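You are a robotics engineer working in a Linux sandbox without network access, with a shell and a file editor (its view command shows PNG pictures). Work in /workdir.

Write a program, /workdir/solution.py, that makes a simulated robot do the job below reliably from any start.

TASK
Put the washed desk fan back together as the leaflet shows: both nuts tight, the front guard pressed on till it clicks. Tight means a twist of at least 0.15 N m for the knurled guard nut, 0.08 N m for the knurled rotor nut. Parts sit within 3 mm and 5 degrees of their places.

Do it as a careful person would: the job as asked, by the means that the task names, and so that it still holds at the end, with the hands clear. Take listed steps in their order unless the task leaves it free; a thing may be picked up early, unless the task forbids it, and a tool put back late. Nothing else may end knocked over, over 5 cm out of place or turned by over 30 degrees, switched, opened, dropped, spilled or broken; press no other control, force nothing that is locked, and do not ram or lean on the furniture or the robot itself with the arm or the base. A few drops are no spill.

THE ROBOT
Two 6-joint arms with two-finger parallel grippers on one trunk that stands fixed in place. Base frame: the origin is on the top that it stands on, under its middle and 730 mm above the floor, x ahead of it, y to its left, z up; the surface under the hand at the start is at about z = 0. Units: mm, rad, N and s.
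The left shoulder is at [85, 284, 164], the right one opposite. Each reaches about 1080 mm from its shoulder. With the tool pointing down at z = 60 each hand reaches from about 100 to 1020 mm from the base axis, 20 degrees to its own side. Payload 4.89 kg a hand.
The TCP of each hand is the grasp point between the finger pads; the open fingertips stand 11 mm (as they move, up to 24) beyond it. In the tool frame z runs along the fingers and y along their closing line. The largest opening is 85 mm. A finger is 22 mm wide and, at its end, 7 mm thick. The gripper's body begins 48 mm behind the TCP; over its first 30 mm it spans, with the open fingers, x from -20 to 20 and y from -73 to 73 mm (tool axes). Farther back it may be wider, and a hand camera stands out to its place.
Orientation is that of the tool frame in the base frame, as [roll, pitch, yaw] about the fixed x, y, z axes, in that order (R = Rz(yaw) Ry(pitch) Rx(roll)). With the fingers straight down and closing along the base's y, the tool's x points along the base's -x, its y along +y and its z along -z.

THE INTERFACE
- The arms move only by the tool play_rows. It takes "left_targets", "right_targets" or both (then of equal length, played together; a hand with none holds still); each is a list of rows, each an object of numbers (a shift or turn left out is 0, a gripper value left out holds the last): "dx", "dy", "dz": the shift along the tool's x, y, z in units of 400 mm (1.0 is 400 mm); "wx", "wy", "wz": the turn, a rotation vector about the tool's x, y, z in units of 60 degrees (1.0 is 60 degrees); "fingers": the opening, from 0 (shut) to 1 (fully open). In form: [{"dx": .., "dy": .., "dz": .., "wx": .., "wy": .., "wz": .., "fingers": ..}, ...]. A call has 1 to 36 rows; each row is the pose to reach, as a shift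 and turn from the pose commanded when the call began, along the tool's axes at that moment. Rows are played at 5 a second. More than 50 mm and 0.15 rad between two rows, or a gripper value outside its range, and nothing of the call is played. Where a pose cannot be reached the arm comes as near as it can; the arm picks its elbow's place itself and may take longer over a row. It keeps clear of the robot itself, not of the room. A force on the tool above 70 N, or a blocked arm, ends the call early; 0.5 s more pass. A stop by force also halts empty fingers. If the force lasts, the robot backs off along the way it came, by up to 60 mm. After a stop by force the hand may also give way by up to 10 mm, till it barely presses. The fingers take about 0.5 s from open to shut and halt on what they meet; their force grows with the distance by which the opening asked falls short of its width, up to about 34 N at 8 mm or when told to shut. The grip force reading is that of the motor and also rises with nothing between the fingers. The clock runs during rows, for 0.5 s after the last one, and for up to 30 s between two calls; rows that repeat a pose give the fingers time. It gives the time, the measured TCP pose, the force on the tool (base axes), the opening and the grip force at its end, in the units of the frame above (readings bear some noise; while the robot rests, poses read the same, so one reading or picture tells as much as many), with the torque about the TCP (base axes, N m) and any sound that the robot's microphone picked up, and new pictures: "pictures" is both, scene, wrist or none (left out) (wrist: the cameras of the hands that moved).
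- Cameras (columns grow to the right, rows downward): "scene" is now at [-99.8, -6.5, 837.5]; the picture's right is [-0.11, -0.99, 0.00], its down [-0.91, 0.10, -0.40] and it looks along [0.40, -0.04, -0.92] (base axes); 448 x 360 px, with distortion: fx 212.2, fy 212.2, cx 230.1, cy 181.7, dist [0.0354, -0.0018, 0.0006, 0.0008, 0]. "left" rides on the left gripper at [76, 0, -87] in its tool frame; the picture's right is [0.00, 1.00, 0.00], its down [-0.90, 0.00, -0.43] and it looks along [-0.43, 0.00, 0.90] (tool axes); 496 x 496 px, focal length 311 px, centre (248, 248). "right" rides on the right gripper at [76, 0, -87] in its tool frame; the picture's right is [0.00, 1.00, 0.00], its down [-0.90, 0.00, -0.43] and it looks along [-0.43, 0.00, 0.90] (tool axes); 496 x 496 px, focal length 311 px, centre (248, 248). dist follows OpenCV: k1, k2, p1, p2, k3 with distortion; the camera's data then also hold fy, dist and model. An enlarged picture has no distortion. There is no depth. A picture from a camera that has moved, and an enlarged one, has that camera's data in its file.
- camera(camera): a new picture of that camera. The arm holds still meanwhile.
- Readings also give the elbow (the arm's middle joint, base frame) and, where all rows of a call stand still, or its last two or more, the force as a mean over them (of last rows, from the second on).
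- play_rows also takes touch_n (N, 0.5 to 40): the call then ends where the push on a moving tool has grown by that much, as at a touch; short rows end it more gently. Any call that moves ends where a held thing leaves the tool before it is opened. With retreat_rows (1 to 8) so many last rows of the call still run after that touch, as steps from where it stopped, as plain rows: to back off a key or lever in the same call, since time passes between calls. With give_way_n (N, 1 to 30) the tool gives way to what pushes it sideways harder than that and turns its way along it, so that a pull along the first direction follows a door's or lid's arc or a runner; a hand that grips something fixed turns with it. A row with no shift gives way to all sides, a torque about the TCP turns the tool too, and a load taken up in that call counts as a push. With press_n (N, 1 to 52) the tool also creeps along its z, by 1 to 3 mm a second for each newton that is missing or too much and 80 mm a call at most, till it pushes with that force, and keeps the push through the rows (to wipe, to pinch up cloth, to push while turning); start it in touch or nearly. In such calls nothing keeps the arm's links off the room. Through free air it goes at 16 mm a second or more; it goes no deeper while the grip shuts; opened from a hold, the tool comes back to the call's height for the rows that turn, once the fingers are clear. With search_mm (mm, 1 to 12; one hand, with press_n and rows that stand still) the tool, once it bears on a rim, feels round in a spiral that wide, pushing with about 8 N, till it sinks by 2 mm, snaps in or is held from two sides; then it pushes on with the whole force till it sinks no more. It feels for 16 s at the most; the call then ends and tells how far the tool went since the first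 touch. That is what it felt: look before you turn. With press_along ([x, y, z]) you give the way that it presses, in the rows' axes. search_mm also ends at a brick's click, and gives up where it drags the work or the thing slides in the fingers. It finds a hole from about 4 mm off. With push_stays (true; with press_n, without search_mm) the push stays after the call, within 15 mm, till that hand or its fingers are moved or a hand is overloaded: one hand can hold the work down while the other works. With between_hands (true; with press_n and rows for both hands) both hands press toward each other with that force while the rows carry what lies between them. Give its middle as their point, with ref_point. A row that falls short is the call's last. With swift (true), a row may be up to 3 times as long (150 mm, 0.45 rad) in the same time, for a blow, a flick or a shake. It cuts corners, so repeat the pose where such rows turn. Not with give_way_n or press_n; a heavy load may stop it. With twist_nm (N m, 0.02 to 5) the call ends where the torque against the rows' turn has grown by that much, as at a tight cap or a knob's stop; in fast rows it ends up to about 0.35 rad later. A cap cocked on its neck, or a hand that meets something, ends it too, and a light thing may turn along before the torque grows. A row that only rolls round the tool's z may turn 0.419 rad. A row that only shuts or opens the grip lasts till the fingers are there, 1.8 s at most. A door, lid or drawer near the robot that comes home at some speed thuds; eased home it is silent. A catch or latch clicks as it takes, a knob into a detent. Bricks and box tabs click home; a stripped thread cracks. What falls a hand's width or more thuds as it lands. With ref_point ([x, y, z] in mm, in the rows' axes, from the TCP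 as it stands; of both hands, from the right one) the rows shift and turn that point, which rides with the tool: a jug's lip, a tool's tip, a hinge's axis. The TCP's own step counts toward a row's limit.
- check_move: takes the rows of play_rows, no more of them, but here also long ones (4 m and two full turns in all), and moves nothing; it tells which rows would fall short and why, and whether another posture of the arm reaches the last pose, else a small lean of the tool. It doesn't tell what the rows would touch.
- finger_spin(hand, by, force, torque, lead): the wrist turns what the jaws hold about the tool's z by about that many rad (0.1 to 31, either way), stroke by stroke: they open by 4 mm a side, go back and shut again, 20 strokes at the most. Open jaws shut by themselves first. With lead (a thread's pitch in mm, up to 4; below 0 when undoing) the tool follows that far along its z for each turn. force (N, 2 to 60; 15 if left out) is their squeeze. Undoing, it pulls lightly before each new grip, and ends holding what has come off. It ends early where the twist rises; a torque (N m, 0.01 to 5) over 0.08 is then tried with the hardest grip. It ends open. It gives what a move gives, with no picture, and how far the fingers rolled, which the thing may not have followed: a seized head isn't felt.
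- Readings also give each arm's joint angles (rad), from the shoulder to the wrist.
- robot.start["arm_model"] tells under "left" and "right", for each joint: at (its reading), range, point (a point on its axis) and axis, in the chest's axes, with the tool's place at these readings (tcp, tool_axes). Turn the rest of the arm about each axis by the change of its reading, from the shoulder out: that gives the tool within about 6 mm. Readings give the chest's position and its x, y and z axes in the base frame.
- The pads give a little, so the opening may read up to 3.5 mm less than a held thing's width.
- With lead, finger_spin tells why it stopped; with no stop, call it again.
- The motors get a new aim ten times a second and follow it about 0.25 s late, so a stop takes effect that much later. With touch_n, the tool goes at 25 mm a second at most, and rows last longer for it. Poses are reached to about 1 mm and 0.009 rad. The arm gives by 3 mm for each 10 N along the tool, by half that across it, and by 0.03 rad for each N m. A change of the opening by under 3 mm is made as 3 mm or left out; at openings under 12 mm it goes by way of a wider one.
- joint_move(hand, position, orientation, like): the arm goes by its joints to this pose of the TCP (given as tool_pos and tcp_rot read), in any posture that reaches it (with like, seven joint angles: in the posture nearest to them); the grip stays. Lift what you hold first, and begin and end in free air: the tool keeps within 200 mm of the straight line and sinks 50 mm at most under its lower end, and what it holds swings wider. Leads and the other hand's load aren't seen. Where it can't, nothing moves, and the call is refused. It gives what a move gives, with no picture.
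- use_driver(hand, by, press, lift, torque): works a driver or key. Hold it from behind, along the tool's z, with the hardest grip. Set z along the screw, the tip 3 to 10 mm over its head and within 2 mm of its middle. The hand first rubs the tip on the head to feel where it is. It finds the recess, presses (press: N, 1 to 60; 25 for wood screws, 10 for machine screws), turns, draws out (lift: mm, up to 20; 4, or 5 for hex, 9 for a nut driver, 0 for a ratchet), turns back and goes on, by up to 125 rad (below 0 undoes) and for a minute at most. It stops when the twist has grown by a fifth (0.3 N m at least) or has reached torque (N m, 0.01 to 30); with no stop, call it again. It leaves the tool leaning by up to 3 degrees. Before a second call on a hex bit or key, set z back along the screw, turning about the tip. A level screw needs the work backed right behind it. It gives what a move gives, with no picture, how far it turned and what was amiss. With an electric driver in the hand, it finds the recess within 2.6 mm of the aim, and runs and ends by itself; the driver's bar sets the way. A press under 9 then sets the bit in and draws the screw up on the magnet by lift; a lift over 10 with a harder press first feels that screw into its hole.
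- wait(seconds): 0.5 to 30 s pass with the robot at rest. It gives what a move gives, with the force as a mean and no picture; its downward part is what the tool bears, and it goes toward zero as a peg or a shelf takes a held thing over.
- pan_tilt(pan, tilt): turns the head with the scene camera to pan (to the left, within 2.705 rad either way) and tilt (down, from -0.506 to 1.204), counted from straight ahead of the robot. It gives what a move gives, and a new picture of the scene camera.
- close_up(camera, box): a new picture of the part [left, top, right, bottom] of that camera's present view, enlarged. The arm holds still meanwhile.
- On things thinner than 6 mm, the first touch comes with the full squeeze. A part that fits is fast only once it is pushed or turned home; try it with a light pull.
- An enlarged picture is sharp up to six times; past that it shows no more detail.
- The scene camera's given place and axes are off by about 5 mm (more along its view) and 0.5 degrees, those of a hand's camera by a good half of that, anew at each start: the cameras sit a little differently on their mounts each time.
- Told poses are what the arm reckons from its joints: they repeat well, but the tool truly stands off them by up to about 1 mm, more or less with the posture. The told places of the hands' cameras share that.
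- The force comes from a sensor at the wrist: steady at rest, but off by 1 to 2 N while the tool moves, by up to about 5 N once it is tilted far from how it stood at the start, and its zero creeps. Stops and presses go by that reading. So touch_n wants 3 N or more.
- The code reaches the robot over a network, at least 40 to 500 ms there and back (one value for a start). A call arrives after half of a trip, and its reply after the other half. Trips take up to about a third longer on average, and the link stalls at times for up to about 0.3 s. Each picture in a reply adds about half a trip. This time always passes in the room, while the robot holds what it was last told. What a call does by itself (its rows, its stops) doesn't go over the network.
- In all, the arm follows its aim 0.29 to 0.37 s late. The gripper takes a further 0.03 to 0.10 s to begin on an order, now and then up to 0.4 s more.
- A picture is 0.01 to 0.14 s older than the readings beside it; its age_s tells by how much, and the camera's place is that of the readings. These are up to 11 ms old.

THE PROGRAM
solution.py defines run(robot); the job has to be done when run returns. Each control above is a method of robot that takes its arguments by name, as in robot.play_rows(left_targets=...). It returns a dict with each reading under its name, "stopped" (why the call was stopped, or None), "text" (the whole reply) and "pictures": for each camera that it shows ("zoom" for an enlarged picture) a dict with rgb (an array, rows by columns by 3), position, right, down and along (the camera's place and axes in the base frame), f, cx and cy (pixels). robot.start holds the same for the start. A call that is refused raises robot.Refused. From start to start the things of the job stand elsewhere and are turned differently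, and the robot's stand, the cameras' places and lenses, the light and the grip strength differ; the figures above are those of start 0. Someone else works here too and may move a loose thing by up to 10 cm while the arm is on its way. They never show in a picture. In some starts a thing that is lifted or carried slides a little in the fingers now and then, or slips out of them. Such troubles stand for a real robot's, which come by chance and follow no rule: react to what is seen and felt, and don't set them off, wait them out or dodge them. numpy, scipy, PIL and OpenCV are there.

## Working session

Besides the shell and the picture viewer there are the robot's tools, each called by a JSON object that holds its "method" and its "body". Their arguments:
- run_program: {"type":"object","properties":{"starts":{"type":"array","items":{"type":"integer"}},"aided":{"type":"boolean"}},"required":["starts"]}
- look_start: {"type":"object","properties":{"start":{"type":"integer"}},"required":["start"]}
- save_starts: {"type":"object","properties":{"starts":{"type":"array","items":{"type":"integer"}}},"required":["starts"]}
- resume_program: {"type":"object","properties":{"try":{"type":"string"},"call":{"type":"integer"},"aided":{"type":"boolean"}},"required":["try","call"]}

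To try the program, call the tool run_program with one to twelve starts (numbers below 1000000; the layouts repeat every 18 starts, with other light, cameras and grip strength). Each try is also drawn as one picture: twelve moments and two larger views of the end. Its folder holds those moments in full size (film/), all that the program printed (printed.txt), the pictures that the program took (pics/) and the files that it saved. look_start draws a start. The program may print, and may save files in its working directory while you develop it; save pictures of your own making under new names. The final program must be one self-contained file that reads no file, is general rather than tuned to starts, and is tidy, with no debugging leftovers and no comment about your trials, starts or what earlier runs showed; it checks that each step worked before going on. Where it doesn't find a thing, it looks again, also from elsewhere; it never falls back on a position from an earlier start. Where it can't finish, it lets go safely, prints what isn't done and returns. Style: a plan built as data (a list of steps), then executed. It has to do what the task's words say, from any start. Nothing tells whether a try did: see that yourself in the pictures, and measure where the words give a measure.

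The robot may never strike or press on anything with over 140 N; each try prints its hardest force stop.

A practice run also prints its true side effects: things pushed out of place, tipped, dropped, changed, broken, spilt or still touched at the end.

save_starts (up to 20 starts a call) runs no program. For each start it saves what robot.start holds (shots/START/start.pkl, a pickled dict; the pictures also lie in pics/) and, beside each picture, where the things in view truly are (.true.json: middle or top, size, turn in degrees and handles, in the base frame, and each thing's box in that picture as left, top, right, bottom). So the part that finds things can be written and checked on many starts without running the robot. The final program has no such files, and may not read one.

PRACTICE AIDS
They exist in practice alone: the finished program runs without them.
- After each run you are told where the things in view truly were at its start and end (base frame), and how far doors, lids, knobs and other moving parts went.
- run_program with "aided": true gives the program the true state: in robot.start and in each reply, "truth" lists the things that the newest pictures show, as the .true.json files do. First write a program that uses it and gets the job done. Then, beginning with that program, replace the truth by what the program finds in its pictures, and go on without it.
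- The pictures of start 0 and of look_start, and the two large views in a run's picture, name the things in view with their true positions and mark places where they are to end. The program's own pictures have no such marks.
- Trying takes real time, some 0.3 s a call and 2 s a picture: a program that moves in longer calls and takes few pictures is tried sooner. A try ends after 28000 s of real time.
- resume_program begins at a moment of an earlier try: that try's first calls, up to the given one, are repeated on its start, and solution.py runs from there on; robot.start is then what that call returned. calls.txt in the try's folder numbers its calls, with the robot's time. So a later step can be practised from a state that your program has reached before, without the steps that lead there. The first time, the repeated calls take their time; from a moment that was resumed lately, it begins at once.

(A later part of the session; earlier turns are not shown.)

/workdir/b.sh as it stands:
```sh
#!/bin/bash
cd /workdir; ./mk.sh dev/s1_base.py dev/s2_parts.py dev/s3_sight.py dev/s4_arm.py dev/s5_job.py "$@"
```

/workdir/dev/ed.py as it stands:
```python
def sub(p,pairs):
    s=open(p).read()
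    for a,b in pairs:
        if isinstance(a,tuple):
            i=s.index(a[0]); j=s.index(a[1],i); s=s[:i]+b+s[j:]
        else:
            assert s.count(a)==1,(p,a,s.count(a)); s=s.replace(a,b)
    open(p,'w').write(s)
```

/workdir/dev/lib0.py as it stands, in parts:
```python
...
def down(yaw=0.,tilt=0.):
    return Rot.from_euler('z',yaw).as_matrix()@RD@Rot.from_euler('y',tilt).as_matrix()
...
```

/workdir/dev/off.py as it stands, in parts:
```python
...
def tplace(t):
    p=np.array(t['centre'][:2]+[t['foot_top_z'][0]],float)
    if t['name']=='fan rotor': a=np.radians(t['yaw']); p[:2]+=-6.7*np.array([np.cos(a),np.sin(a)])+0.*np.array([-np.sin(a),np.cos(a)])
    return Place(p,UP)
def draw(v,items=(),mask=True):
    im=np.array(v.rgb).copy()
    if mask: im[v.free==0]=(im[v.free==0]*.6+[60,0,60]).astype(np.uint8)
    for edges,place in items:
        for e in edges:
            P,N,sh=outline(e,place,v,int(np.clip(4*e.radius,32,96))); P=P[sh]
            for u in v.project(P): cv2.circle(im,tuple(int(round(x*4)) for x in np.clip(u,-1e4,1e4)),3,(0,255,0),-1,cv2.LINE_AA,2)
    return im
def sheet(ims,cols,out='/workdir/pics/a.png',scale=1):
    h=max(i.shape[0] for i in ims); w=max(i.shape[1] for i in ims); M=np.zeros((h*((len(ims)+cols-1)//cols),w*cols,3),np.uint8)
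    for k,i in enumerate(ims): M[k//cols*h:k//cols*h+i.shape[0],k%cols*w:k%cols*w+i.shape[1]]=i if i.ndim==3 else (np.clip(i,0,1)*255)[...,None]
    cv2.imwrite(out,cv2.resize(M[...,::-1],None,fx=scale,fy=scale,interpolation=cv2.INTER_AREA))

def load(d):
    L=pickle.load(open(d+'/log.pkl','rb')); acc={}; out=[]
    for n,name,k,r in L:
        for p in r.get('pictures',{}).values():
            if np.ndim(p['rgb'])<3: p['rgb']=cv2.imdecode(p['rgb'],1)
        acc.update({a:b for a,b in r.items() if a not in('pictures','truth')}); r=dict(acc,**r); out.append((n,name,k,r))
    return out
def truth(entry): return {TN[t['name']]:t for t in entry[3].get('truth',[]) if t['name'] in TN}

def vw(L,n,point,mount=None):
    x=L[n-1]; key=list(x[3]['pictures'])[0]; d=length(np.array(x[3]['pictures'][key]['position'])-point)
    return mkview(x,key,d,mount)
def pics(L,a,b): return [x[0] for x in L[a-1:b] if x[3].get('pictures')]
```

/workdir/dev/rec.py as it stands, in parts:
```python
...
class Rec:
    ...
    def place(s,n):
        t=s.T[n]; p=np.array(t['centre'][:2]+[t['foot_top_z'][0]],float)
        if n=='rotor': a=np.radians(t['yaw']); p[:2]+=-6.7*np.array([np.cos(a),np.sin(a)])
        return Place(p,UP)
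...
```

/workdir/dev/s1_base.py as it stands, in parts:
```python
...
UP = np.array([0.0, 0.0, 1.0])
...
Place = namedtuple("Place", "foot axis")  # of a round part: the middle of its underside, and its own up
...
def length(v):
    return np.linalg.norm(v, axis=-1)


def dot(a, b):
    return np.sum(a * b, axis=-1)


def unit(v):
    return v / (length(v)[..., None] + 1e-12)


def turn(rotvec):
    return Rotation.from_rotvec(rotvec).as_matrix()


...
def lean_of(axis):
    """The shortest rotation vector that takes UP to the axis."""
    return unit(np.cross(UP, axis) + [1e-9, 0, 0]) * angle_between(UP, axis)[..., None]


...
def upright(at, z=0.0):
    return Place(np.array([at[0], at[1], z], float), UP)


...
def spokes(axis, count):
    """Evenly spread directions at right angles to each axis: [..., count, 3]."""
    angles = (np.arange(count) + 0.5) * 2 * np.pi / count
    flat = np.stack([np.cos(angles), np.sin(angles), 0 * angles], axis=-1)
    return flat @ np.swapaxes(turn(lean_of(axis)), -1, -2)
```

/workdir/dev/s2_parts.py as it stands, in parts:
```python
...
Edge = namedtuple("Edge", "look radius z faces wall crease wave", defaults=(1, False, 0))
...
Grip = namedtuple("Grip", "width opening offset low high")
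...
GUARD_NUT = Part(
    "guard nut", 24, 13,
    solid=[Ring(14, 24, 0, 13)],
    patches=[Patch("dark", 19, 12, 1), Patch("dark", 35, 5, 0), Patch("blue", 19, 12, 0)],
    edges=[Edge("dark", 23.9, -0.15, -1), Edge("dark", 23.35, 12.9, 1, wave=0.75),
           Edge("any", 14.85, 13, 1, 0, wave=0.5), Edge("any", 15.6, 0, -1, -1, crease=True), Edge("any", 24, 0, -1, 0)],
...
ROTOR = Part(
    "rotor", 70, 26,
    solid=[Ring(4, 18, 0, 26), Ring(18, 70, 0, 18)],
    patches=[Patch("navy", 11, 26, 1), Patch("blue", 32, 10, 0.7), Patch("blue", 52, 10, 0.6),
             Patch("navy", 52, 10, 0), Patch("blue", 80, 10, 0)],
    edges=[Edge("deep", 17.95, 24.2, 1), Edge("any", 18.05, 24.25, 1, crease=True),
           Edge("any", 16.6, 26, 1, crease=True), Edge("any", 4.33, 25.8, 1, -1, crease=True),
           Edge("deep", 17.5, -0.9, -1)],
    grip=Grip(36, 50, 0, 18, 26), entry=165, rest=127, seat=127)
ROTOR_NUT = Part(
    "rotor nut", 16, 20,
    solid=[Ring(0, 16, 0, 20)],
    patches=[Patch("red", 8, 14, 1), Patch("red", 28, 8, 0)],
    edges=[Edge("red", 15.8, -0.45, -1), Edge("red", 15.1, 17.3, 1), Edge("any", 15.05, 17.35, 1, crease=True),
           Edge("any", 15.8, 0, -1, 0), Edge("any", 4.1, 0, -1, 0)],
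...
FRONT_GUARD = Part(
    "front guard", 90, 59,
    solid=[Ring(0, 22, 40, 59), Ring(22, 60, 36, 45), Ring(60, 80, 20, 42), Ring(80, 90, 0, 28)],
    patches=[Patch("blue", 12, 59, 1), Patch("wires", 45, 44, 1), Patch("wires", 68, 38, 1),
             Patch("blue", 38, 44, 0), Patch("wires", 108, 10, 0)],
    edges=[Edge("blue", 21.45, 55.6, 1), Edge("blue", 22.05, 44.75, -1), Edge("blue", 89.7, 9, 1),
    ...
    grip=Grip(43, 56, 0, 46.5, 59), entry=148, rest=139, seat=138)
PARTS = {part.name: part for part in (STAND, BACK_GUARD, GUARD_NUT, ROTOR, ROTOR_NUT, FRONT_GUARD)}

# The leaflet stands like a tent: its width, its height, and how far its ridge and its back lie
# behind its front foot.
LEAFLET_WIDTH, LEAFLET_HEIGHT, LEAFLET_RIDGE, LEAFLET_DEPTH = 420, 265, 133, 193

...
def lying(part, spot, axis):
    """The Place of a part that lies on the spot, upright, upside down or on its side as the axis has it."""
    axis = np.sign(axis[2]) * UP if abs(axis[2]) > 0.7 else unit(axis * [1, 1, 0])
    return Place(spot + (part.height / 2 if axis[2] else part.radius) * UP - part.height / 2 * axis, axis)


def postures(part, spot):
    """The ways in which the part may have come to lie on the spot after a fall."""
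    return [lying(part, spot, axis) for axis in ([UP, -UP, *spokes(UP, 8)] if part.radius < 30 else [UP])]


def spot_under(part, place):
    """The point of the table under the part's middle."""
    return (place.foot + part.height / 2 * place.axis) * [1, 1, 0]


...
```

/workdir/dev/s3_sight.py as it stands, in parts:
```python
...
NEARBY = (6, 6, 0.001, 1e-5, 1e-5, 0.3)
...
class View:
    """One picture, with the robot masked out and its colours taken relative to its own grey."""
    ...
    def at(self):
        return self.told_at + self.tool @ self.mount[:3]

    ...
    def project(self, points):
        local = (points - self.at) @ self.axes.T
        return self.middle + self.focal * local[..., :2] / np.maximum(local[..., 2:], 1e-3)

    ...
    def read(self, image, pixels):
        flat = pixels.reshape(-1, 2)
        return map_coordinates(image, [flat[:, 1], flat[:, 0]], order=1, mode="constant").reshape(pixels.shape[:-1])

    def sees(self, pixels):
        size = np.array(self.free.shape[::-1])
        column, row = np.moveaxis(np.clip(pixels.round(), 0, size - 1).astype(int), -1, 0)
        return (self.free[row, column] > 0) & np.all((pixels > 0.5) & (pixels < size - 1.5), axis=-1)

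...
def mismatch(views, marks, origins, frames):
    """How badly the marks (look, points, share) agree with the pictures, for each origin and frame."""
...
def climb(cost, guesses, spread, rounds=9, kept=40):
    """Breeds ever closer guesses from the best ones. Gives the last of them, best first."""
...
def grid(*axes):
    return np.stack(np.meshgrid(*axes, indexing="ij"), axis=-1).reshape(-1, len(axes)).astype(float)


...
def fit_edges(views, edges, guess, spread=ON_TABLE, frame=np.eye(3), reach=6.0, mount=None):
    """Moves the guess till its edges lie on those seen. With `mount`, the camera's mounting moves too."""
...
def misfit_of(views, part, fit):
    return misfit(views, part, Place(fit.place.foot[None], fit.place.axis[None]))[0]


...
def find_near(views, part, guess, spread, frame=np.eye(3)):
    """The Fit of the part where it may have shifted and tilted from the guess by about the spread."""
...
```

```bash
cd /workdir && sed -n 1,2p runs/039_start74/trace.txt | cut -c1-300; cat > dev/t60.py <<'E'
exec(open('/workdir/dev/off.py').read())
L=load('/workdir/runs/039_start74'); ns=pics(L,1,99)[2:]; print(ns)
pl=Place(np.array([370.,-194,59]),-UP); M=pickle.load(open('/workdir/runs/035_start74/states.pkl','rb'))[7]['mounts']
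V=[vw(L,n,pl.foot,M[1]) for n in ns[1:]]
f=find_near(V[1::3],FRONT_GUARD,pl,NEARBY); print(f)
for v in V[:1]+V[1::3]: print(find_near([v],FRONT_GUARD,pl,NEARBY),find_near([v],FRONT_GUARD,upright(pl.foot),NEARBY).support)
sheet([cv2.resize(draw(v,[(FRONT_GUARD.edges,f.place)],False),(400,400),interpolation=cv2.INTER_AREA) for v in V[:6]],3)
E
python3 dev/t60.py
```

```text
[3 t1084] {'name': 'blue front guard', 'centre': [370.0, -194.0, 30.0], 'size': [180.0, 180.0, 59.0], 'yaw': 124.0, 'tilt': 180, 'foot_top_z': [0.0, 59.0]}
[7 t1090] < travel right [ 370. -194.  130.] lean 0 yaw -92 
[4, 5, 8, 9, 10, 13, 14, 15, 18, 19, 20]
Fit(place=Place(foot=array([ 370.62, -193.64,   59.  ]), axis=array([ 0.,  0., -1.])), support=np.float32(0.7603019))
Fit(place=Place(foot=array([ 370.74, -192.84,   59.  ]), axis=array([ 0.,  0., -1.])), support=np.float32(0.7624348)) 0.17435332
Fit(place=Place(foot=array([ 370.52, -194.17,   59.  ]), axis=array([-0., -0., -1.])), support=np.float32(0.74192095)) 0.16171058
Fit(place=Place(foot=array([ 371.05, -193.52,   59.  ]), axis=array([ 0.,  0., -1.])), support=np.float32(0.6817403)) 0.100674614
Fit(place=Place(foot=array([ 370.43, -193.41,   59.  ]), axis=array([-0.,  0., -1.])), support=np.float32(0.76337075)) 0.0519469
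```

View /workdir/pics/a.png

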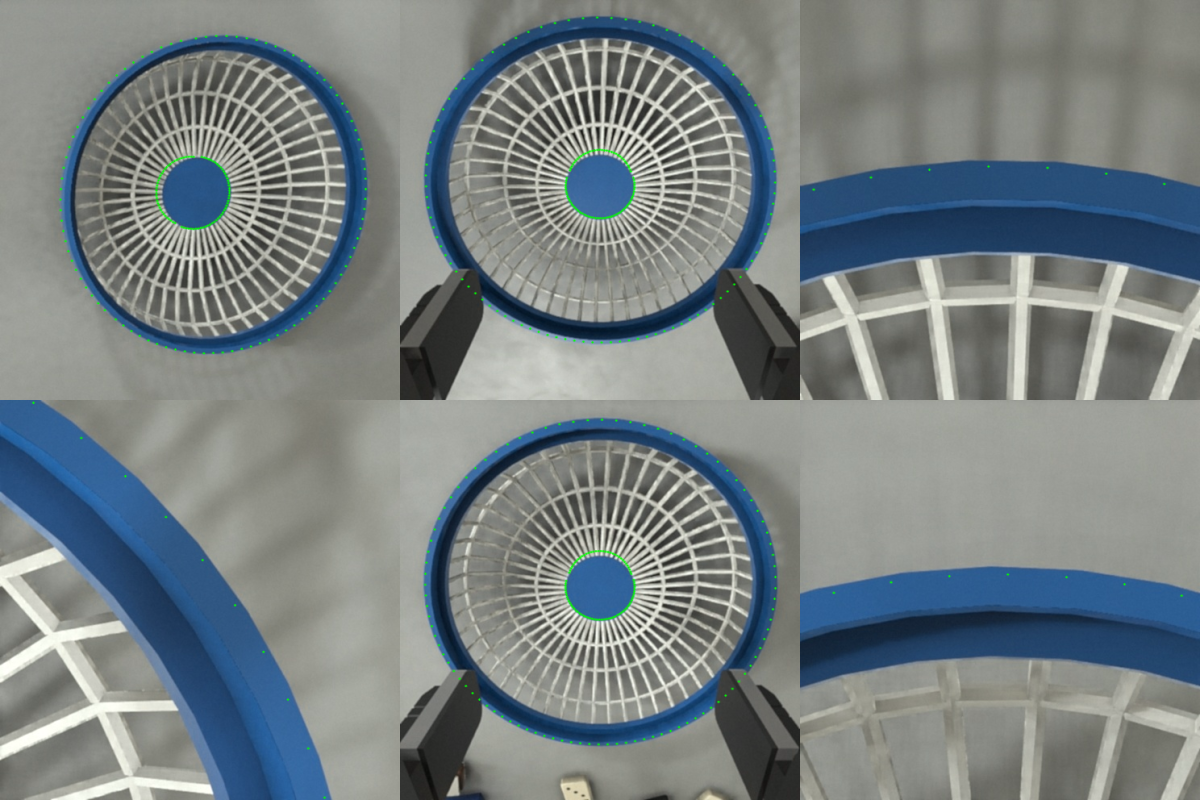

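```bash
cd /workdir && cat > dev/e1.py <<'E'
exec(open('dev/ed.py').read())
sub('dev/s2_parts.py',[
("""    edges=[Edge("deep", 17.95, 24.2, 1), Edge("any", 18.05, 24.25, 1, crease=True),
           Edge("any", 16.6, 26, 1, crease=True), Edge("any", 4.33, 25.8, 1, -1, crease=True),
           Edge("deep", 17.5, -0.9, -1)],
""","""    edges=[Edge("deep", 17.95, 24.2, 1), Edge("any", 18.05, 24.25, 1, 0), Edge("any", 16.6, 26, 1, 0),
           Edge("any", 4.33, 25.8, 1, 0), Edge("deep", 17.5, -0.9, -1), Edge("any", 18, 0, -1, 0),
           Edge("any", 4.33, 0, -1, 0)],
"""),
("""ROTOR_NUT, FRONT_GUARD)}
""","""ROTOR_NUT, FRONT_GUARD)}
NUTS = (GUARD_NUT, ROTOR_NUT)
# How large parts are held that lie upside down. The heights then count from their tops.
UNDER_GRIPS = {ROTOR.name: Grip(36, 50, 0, 21.5, 26), FRONT_GUARD.name: Grip(9, 26, 85.5, 47, 59)}
"""),
(("def postures(part, spot):","def spot_under"),'''def ways_up(part):
    """Where the part's axis may point when it has come to rest after a fall."""
    return [UP, -UP, *spokes(UP, 8)] if part in NUTS else [UP, -UP] if part.name in UNDER_GRIPS else [UP]


def postures(part, spot):
    return [lying(part, spot, axis) for axis in ways_up(part)]


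def grip_of(part, place):
    return UNDER_GRIPS.get(part.name, part.grip) if place.axis[2] < -0.7 else part.grip


'''),
])
E
python3 dev/e1.py; cat > dev/t62.py <<'E'
exec(open('/workdir/dev/off.py').read())
def both(v,foot):
    a=find_near([v],ROTOR,upright(foot),NEARBY); b=find_near([v],ROTOR,lying(ROTOR,foot*[1,1,0],-UP),NEARBY)
    return f'up {a.support:.2f}/{misfit_of([v],ROTOR,a):.2f} down {b.support:.2f}/{misfit_of([v],ROTOR,b):.2f} d{length(v.at-foot):.0f}'
L=load('/workdir/runs/038_start87')
for n in (10,11,18,22,26,30,34,38): f=np.array([518.5,-117,0]); print('FLIP',n,both(vw(L,n,f),f))
for run in ['035_start75','037_start87','037_start86','035_start74','035_start71','034_start62','034_start63','034_start65','034_start69']:
    L=load('/workdir/runs/'+run); T={}; c=0
    for e in L:
        T.update(truth(e)); t=T.get('rotor')
        if e[1]=='close_up' and e[2]['camera']!='scene' and t and t['centre'][2]<14:
            p=e[3]['pictures']['zoom']; f=tplace(t).foot*[1,1,0]
            if t['tilt']>170: a=np.radians(t['yaw']); 
            loc=np.array([p['right'],p['down'],p['along']])@(f+13*UP-p['position']); u=loc[:2]/loc[2]*p['f']+[p['cx'],p['cy']]
            if length(u-248)<70 and p['f']/loc[2]>4 and (loc[2]<250 or c<1 or t['tilt']>170) and c<5: c+=1; print(run,'FLIP' if t['tilt']>170 else 'up  ',e[0],both(vw(L,e[0],f),f))
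E
python3 dev/t62.py
```

```text
FLIP 10 up 0.40/0.60 down 0.40/0.68 d731
FLIP 11 up 0.70/0.21 down 0.81/0.23 d631
FLIP 18 up 0.27/0.62 down 0.64/0.51 d181
FLIP 22 up 0.47/0.62 down 0.59/0.53 d180
FLIP 26 up 0.50/0.53 down 0.64/0.52 d180
FLIP 30 up 0.49/0.50 down 0.66/0.46 d179
FLIP 34 up 0.48/0.48 down 0.54/0.45 d178
FLIP 38 up 0.45/0.44 down 0.61/0.44 d179
035_start75 up   285 up 0.61/0.53 down 0.68/0.53 d182
035_start75 up   287 up 0.61/0.58 down 0.69/0.57 d156
035_start75 up   303 up 0.57/0.51 down 0.65/0.54 d176
035_start75 up   305 up 0.58/0.52 down 0.64/0.53 d150
035_start75 FLIP 369 up 0.37/0.55 down 0.60/0.54 d174
037_start87 up   258 up 0.69/0.58 down 0.67/0.49 d176
037_start87 up   260 up 0.58/0.64 down 0.63/0.51 d150
037_start86 up   238 up 0.59/0.53 down 0.77/0.51 d183
037_start86 up   240 up 0.54/0.57 down 0.70/0.57 d157
037_start86 up   257 up 0.55/0.51 down 0.63/0.52 d176
037_start86 up   259 up 0.63/0.53 down 0.66/0.57 d150
035_start74 up   309 up 0.81/0.54 down 0.74/0.53 d176
035_start74 up   311 up 0.87/0.52 down 0.64/0.53 d149
035_start74 up   351 up 0.85/0.58 down 0.62/0.51 d174
035_start74 up   353 up 0.88/0.64 down 0.56/0.56 d145
035_start74 up   368 up 0.86/0.51 down 0.74/0.51 d175
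035_start71 up   285 up 0.81/0.53 down 0.75/0.48 d176
035_start71 up   288 up 0.82/0.51 down 0.72/0.51 d177
035_start71 up   290 up 0.85/0.51 down 0.77/0.48 d150
035_start71 up   329 up 0.83/0.47 down 0.70/0.45 d172
035_start71 up   332 up 0.82/0.45 down 0.67/0.46 d173
034_start62 up   542 up 0.62/0.53 down 0.71/0.52 d182
034_start62 up   544 up 0.63/0.55 down 0.70/0.56 d156
034_start62 up   560 up 0.80/0.49 down 0.80/0.52 d176
034_start62 up   563 up 0.83/0.49 down 0.79/0.52 d177
034_start62 up   565 up 0.79/0.47 down 0.75/0.53 d151
034_start63 up   286 up 0.87/0.55 down 0.80/0.47 d176
034_start63 up   288 up 0.88/0.47 down 0.53/0.51 d150
034_start63 up   467 up 0.56/0.50 down 0.42/0.49 d174
034_start63 up   469 up 0.46/0.48 down 0.34/0.67 d147
034_start63 up   605 up 0.61/0.48 down 0.55/0.51 d174
034_start65 up   149 up 0.77/0.38 down 0.84/0.35 d543
034_start65 up   360 up 0.75/0.56 down 0.85/0.53 d179
034_start65 up   362 up 0.85/0.53 down 0.87/0.53 d153
034_start65 up   531 up 0.77/0.55 down 0.74/0.55 d176
034_start65 up   533 up 0.78/0.53 down 0.73/0.55 d149
034_start69 up   321 up 0.79/0.54 down 0.77/0.51 d176
034_start69 up   323 up 0.79/0.54 down 0.77/0.47 d150
034_start69 up   471 up 0.73/0.55 down 0.75/0.52 d177
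034_start69 up   474 up 0.79/0.53 down 0.75/0.53 d174
034_start69 up   476 up 0.76/0.51 down 0.72/0.55 d149
```

```bash
cd /workdir && cat > dev/t63.py <<'E'
exec(open('/workdir/dev/off.py').read())
S=[]
L=load('/workdir/runs/038_start87')
for n in (11,18,22,26,30,34,38): f=np.array([518.5,-117,0]); S.append(('038',True,n,vw(L,n,f),f))
for run in ['035_start75','037_start87','037_start86','035_start74','035_start71','035_start78','034_start62','034_start63','034_start65','034_start69']+[os.path.basename(d) for d in sorted(glob.glob('/workdir/runs/03[0-3]_*'))]:
    try: L=load('/workdir/runs/'+run)
    except Exception: continue
    T={}; c=0
    for e in L:
        T.update(truth(e)); t=T.get('rotor')
        if e[1]=='close_up' and e[2]['camera']!='scene' and t and t['centre'][2]<14:
            p=e[3]['pictures']['zoom']; f=tplace(t).foot*[1,1,0]; fl=t['tilt']>170
            loc=np.array([p['right'],p['down'],p['along']])@(f+13*UP-p['position']); u=loc[:2]/loc[2]*p['f']+[p['cx'],p['cy']]
            if length(u-248)<(150 if fl else 70) and p['f']/loc[2]>4 and loc[2]<250 and c<(8 if fl else 2): c+=1; S.append((run,fl,e[0],vw(L,e[0],f),f))
# run 036_start87, pictures only
import json
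for k in (332,336,341,346,349,437,442,445):
    d=json.load(open(f'/workdir/runs/036_start87/pics/{k}_zoom.json')); d['rgb']=cv2.imread(f'/workdir/runs/036_start87/pics/{k}_zoom.png')[...,::-1]
    v=View(d,[],175); v.rgb=d['rgb']; ray=np.array([(248-d['cx'])/d['f'],(248-d['cy'])/d['f'],1])@v.axes; f=(v.at+ray*(13-v.at[2])/ray[2])*[1,1,0]; S.append(('036',True,k,v,f))
out=[]
for run,fl,n,v,f in S:
    a=find_near([v],ROTOR,upright(f),NEARBY); b=find_near([v],ROTOR,lying(ROTOR,f,-UP),NEARBY); out.append((run,fl,n,v.__dict__,tuple(a.place),a.support,tuple(b.place),b.support))
pickle.dump(out,open('/workdir/dev/flip.pkl','wb')); print(len(out))
E
python3 dev/t63.py; cat > dev/t64.py <<'E'
exec(open('/workdir/dev/off.py').read())
R={True:[],False:[]}
for run,fl,n,d,a,sa,b,sb in pickle.load(open('/workdir/dev/flip.pkl','rb')):
    v=View.__new__(View); v.__dict__=d; foot=(a[0] if sa>sb else b[0])*[1,1,0]; rad=spokes(UP,48); row=[]
    for z in (18,19.5,21):
        P=foot+18*rad+z*UP; near=dot(rad,unit((v.at-foot)*[1,1,0]))>0.3; px=v.project(P[near]); ok=v.sees(px)
        face=np.median(v.read(v.shades['deep'][0],v.project(foot+11*rad+26*UP)))
        row+=[v.read(v.looks['navy'],px)[ok].mean(),(v.read(v.shades['deep'][0],px)[ok]<face-0.15).mean()]
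    R[fl].append(row+[sb-sa])
for fl in R:
    A=np.array(R[fl]); print(fl,len(A)); print(np.percentile(A,[0,5,25,50,75,95,100],axis=0))
E
python3 dev/t64.py
```

```text
77
True 21
[[0.25 0.   0.3  0.   0.39 0.   0.06]
 [0.3  0.05 0.4  0.   0.48 0.   0.11]
 [0.48 0.1  0.52 0.05 0.56 0.   0.16]
 [0.59 0.32 0.66 0.25 0.74 0.16 0.17]
 [0.75 0.42 0.82 0.35 0.87 0.32 0.21]
 [0.84 0.6  0.9  0.55 0.94 0.45 0.28]
 [0.87 0.65 0.94 0.58 0.96 0.45 0.38]]
False 56
[[ 0.14  0.    0.15  0.    0.23  0.   -0.38]
 [ 0.25  0.    0.28  0.    0.34  0.   -0.24]
 [ 0.6   0.05  0.61  0.05  0.63  0.05 -0.08]
 [ 0.78  0.15  0.8   0.18  0.81  0.2   0.  ]
 [ 0.9   0.51  0.91  0.5   0.9   0.46  0.09]
 [ 0.96  0.89  0.97  0.86  1.    0.86  0.15]
 [ 1.    1.    1.    1.    1.    0.95  0.18]]
```

```bash
cd /workdir && cat > dev/t65.py <<'E'
exec(open('/workdir/dev/off.py').read())
from scipy.optimize import minimize
L=load('/workdir/runs/038_start87'); f=np.array([518.5,-117,0]); mount=np.zeros(6)
Z=[vw(L,n,f,mount) for n in (18,22,26,30,34,38)]; W=[vw(L,n,f,mount) for n in (17,21,25,29,33,37)]
fit=fit_edges(Z,ROTOR.edges,lying(ROTOR,f,-UP),reach=12,mount=mount); fit=fit_edges(Z,ROTOR.edges,fit.place,reach=2.5,mount=mount); print(fit,mount)
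pl=fit.place; F=turn(lean_of(pl.axis))
RS=np.array([21,26,32,40,48,56,63.])
def pts(p,m):
    yaw=p[0]; out=[]
    for k in range(3):
        for side,w in ((1,p[1:8]),(-1,p[8:15])):
            t=side*(w+m); z=p[15]+p[18]*(RS-40)/20+t*(p[16]+p[17]*(RS-40)/20)
            out.append(np.column_stack([RS,t,z])@turn((yaw+k*2*np.pi/3)*UP).T)
    return np.concatenate(out)
for v in W: v.looks['blue']=cv2.GaussianBlur(v.looks['blue'],(0,0),2)
def cost(p): return mismatch(W,[('blue',pts(p,-1.5),1),('blue',pts(p,1.5),0)],pl.foot[None],F)[0]
best=None
for s in (.35,-.35):
  c=[(cost(p),p) for y in np.arange(0,2.1,.05) for p in [np.r_[y,[13,16,19,23,23,20,13]*2,9,s,0,0]]]; p=min(c,key=lambda x:x[0])[1]
  sp=np.r_[.02,[1.5]*14,1,.05,.03,.5]
  p=climb(lambda P:np.array([cost(q) for q in P]),p+np.random.normal(size=(50,19))*sp*2,sp,3,6)[0]
  r=minimize(lambda x:cost(x*sp),p/sp,method='Powell',options=dict(maxfev=5000,xtol=.05)); print(s,r.fun,r.x*sp)
  if best is None or r.fun<best[0]: best=(r.fun,r.x*sp)
ims=[]
for v in W[:3]:
    im=v.rgb.copy()
    for u in v.project(pl.foot+pts(best[1],0)@F.T): cv2.circle(im,tuple(int(x) for x in u),2,(255,0,0),-1)
    ims.append(im)
sheet(ims,3,scale=.8)
E
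python3 dev/t65.py
```

```text
Fit(place=Place(foot=array([ 517.36, -122.95,   26.  ]), axis=array([-0.,  0., -1.])), support=np.float32(0.83255374)) [-1.37 -4.45  4.19  0.    0.    0.  ]
0.35 0.28556268487827424 [ 0.67  8.42 12.3  16.55 21.25 23.37 22.37 15.6  45.67 31.73 15.82 34.65 29.03 20.9  14.67  6.    0.52 -0.02 -3.45]
-0.35 0.3087015943170239 [  0.73  18.98  10.27  13.78  17.94  19.75  19.03  13.98 118.48  39.78 138.67  16.83  28.17  20.14  10.65  18.18  -0.18   0.05  -0.57]
```

View /workdir/pics/a.png

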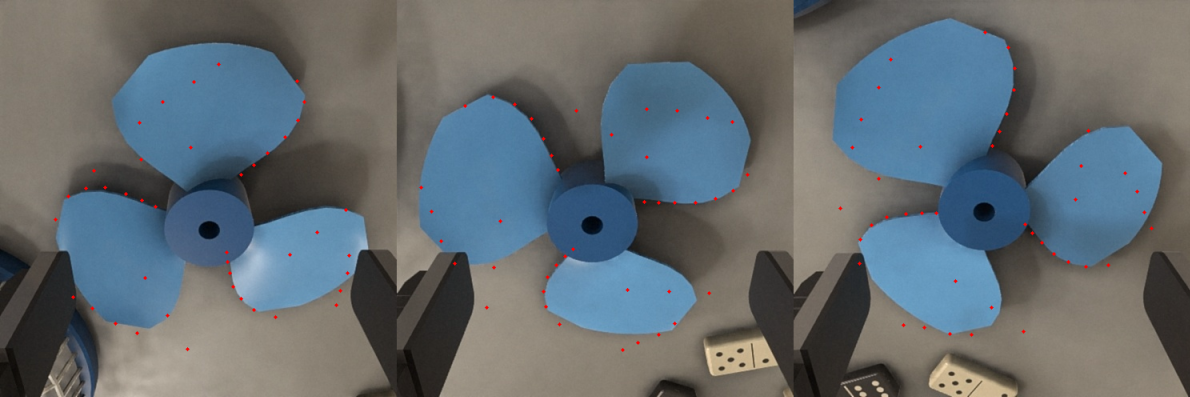

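```bash
cd /workdir && cat > dev/t65.py <<'E'
exec(open('/workdir/dev/off.py').read())
from scipy.ndimage import distance_transform_edt as edt
L=load('/workdir/runs/038_start87'); f=np.array([518.5,-117,0]); mount=np.zeros(6)
Z=[vw(L,n,f,mount) for n in (18,22,26,30,34,38)]; W=[vw(L,n,f,mount) for n in (17,21,25,29,33,37)]
fit=fit_edges(Z,ROTOR.edges,lying(ROTOR,f,-UP),reach=12,mount=mount); fit=fit_edges(Z,ROTOR.edges,fit.place,reach=2.5,mount=mount)
pl=fit.place; F=turn(lean_of(pl.axis))
D=[]
for v in W: m=v.looks['blue']>.5; D.append((edt(m)-edt(~m))*length(v.at-pl.foot)/v.focal)
for r in (22,26,30,35,40,46,52,58,64,68):
    G=grid(np.arange(0,120,.5),np.arange(-4,26,.5)); res=[]
    for side in (1,-1):
        C=[]
        for k in range(3):
            def P(da): a=np.radians(G[:,0]+120*k+da); return pl.foot+np.column_stack([r*np.cos(a),r*np.sin(a),G[:,1]])@F.T
            for v,d in zip(W,D):
                px=v.project(P(0)); s=v.read(d,px); g=v.read(d,v.project(P(-3*side)))-v.read(d,v.project(P(3*side)))
                C.append(np.where(v.sees(px),np.where(g>0,np.minimum(abs(s),2),2),1))
        C=np.mean(C,0); k=C.argmin(); res.append((*G[k],round(C[k],2)))
    print(r,*[tuple(map(float,x)) for x in res])
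E
python3 dev/t65.py
```

```text
22 (59.0, 15.5, 0.91) (108.0, 4.0, 0.56)
26 (61.5, 15.5, 0.72) (105.5, 4.0, 0.4)
30 (63.5, 15.5, 0.32) (104.0, 4.0, 0.36)
35 (65.0, 16.0, 0.34) (102.5, 4.0, 0.37)
40 (66.0, 16.0, 0.28) (101.5, 4.0, 0.39)
46 (66.0, 15.5, 0.33) (101.5, 4.0, 0.36)
52 (64.0, 15.0, 0.32) (103.5, 3.5, 0.35)
58 (61.5, 15.5, 0.23) (106.0, 4.0, 0.31)
64 (54.5, 15.5, 0.27) (113.0, 3.0, 0.26)
68 (46.0, 15.5, 0.32) (1.5, 3.5, 0.49)
```

```bash
cd /workdir && cat > dev/t64.py <<'E'
exec(open('/workdir/dev/off.py').read())
def bm(views,place,SP,m):
    def points(margin): return np.array([turn(UP*(2*np.pi*k/3+side*(span+margin/r)))@[r,0,z] for k in range(3) for r,span in SP.items() for side,z in {-1:4,1:15.5}.items()])
    frames=turn(lean_of(place.axis))@turn(np.outer(np.arange(0,2*np.pi/3,0.02),UP))
    return mismatch(views,[('blue',points(-m),1),('blue',points(m),0)],np.tile(place.foot,(len(frames),1)),frames).min()
D=pickle.load(open('/workdir/dev/flip.pkl','rb'))
for SP,m in (({26:.66,30:.69,35:.72},1.5),({26:.66,30:.69,35:.72,42:.74},1.2),({26:.66,30:.69,35:.72},2)):
  R={True:[],False:[]}
  for run,fl,n,d,a,sa,b,sb in D:
    v=View.__new__(View); v.__dict__=d; u,w=bm([v],Place(*a),SP,m),bm([v],Place(*b),SP,m); R[fl].append([u,w,u-w])
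    if (u>w)!=fl or abs(u-w)<.06: print('  ',run,fl,n,round(u,2),round(w,2),round(sa,2),round(sb,2))
  for fl in R: A=np.array(R[fl]); print(m,fl,np.percentile(A,[0,10,50,90,100],axis=0).T.round(2).tolist())
E
python3 dev/t64.py
```

```text
   038 True 38 0.1 0.05 0.45 0.61
   035_start75 False 285 0.14 0.17 0.61 0.68
   035_start75 False 287 0.15 0.12 0.61 0.69
   037_start86 False 238 0.18 0.2 0.59 0.77
   034_start62 False 544 0.07 0.07 0.63 0.7
   034_start63 False 288 0.05 0.09 0.88 0.53
   034_start65 False 362 0.05 0.06 0.85 0.87
   034_start69 False 323 0.01 0.07 0.79 0.77
   030_start44 False 290 0.0 0.03 0.79 0.81
   030_start44 False 292 0.01 0.02 0.83 0.87
   030_start45 False 228 0.05 0.11 0.69 0.51
   030_start49 False 254 0.14 0.18 0.59 0.66
   030_start49 False 256 0.22 0.25 0.62 0.61
   030_start50 False 368 0.21 0.2 0.61 0.72
   030_start50 False 370 0.17 0.15 0.6 0.69
   031_start57 False 238 0.09 0.05 0.72 0.74
   031_start62 False 236 0.05 0.08 0.63 0.7
   031_start65 False 256 0.05 0.08 0.86 0.77
   032_start57 False 322 0.06 0.11 0.62 0.71
   032_start57 False 324 0.11 0.13 0.66 0.68
1.5 True [[0.1, 0.16, 0.24, 0.29, 0.44], [0.0, 0.0, 0.05, 0.09, 0.12], [0.05, 0.11, 0.18, 0.28, 0.37]]
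1.5 False [[0.0, 0.0, 0.05, 0.14, 0.22], [0.02, 0.08, 0.16, 0.25, 0.32], [-0.22, -0.18, -0.11, -0.01, 0.04]]
   035_start75 False 285 0.2 0.21 0.61 0.68
   035_start75 False 287 0.21 0.15 0.61 0.69
   037_start86 False 238 0.24 0.2 0.59 0.77
   034_start62 False 542 0.09 0.12 0.62 0.71
   034_start62 False 544 0.14 0.08 0.63 0.7
   034_start65 False 362 0.04 0.05 0.85 0.87
   034_start69 False 323 0.06 0.11 0.79 0.77
   030_start44 False 290 0.02 0.07 0.79 0.81
   030_start49 False 254 0.15 0.2 0.59 0.66
   030_start49 False 256 0.21 0.26 0.62 0.61
   030_start50 False 368 0.27 0.23 0.61 0.72
   030_start50 False 370 0.22 0.18 0.6 0.69
   031_start57 False 238 0.16 0.1 0.72 0.74
   031_start62 False 236 0.09 0.13 0.63 0.7
   031_start65 False 256 0.04 0.08 0.86 0.77
   032_start57 False 322 0.14 0.17 0.62 0.71
   032_start57 False 324 0.17 0.16 0.66 0.68
   032_start58 False 389 0.04 0.09 0.71 0.78
1.2 True [[0.16, 0.22, 0.27, 0.3, 0.44], [0.0, 0.02, 0.09, 0.15, 0.17], [0.07, 0.09, 0.17, 0.26, 0.34]]
1.2 False [[0.0, 0.04, 0.07, 0.2, 0.27], [0.05, 0.1, 0.18, 0.29, 0.35], [-0.25, -0.21, -0.12, 0.03, 0.07]]
   038 True 30 0.08 0.04 0.49 0.66
   038 True 34 0.05 0.0 0.48 0.54
   038 True 38 0.09 0.05 0.45 0.61
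   035_start75 False 287 0.06 0.06 0.61 0.69
   035_start75 True 372 0.07 0.09 0.43 0.59
   037_start86 False 238 0.11 0.11 0.59 0.77
   037_start86 False 240 0.08 0.08 0.54 0.7
   034_start62 False 542 0.0 0.04 0.62 0.71
   034_start62 False 544 0.0 0.05 0.63 0.7
   034_start63 False 288 0.05 0.08 0.88 0.53
   034_start65 False 362 0.05 0.06 0.85 0.87
   030_start44 False 290 0.0 0.0 0.79 0.81
   030_start44 False 292 0.0 0.02 0.83 0.87
   030_start45 False 228 0.05 0.1 0.69 0.51
   030_start49 False 256 0.21 0.19 0.62 0.61
   030_start50 False 368 0.13 0.14 0.61 0.72
   030_start50 False 370 0.09 0.1 0.6 0.69
   030_start53 False 290 0.06 0.12 0.89 0.78
   031_start57 False 238 0.05 0.04 0.72 0.74
   031_start62 False 234 0.0 0.02 0.67 0.8
   031_start62 False 236 0.0 0.05 0.63 0.7
   031_start65 False 256 0.05 0.05 0.86 0.77
   032_start57 False 322 0.02 0.04 0.62 0.71
   032_start57 False 324 0.07 0.07 0.66 0.68
   032_start58 False 387 0.0 0.0 0.81 0.84
   032_start58 False 389 0.0 0.03 0.71 0.78
   036 True 336 0.05 0.0 0.47 0.64
   036 True 349 0.06 0.0 0.45 0.62
2 True [[0.05, 0.06, 0.15, 0.25, 0.43], [0.0, 0.0, 0.04, 0.09, 0.09], [-0.02, 0.05, 0.11, 0.2, 0.39]]
2 False [[0.0, 0.0, 0.05, 0.1, 0.21], [0.0, 0.04, 0.13, 0.22, 0.24], [-0.17, -0.15, -0.09, 0.0, 0.02]]
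```

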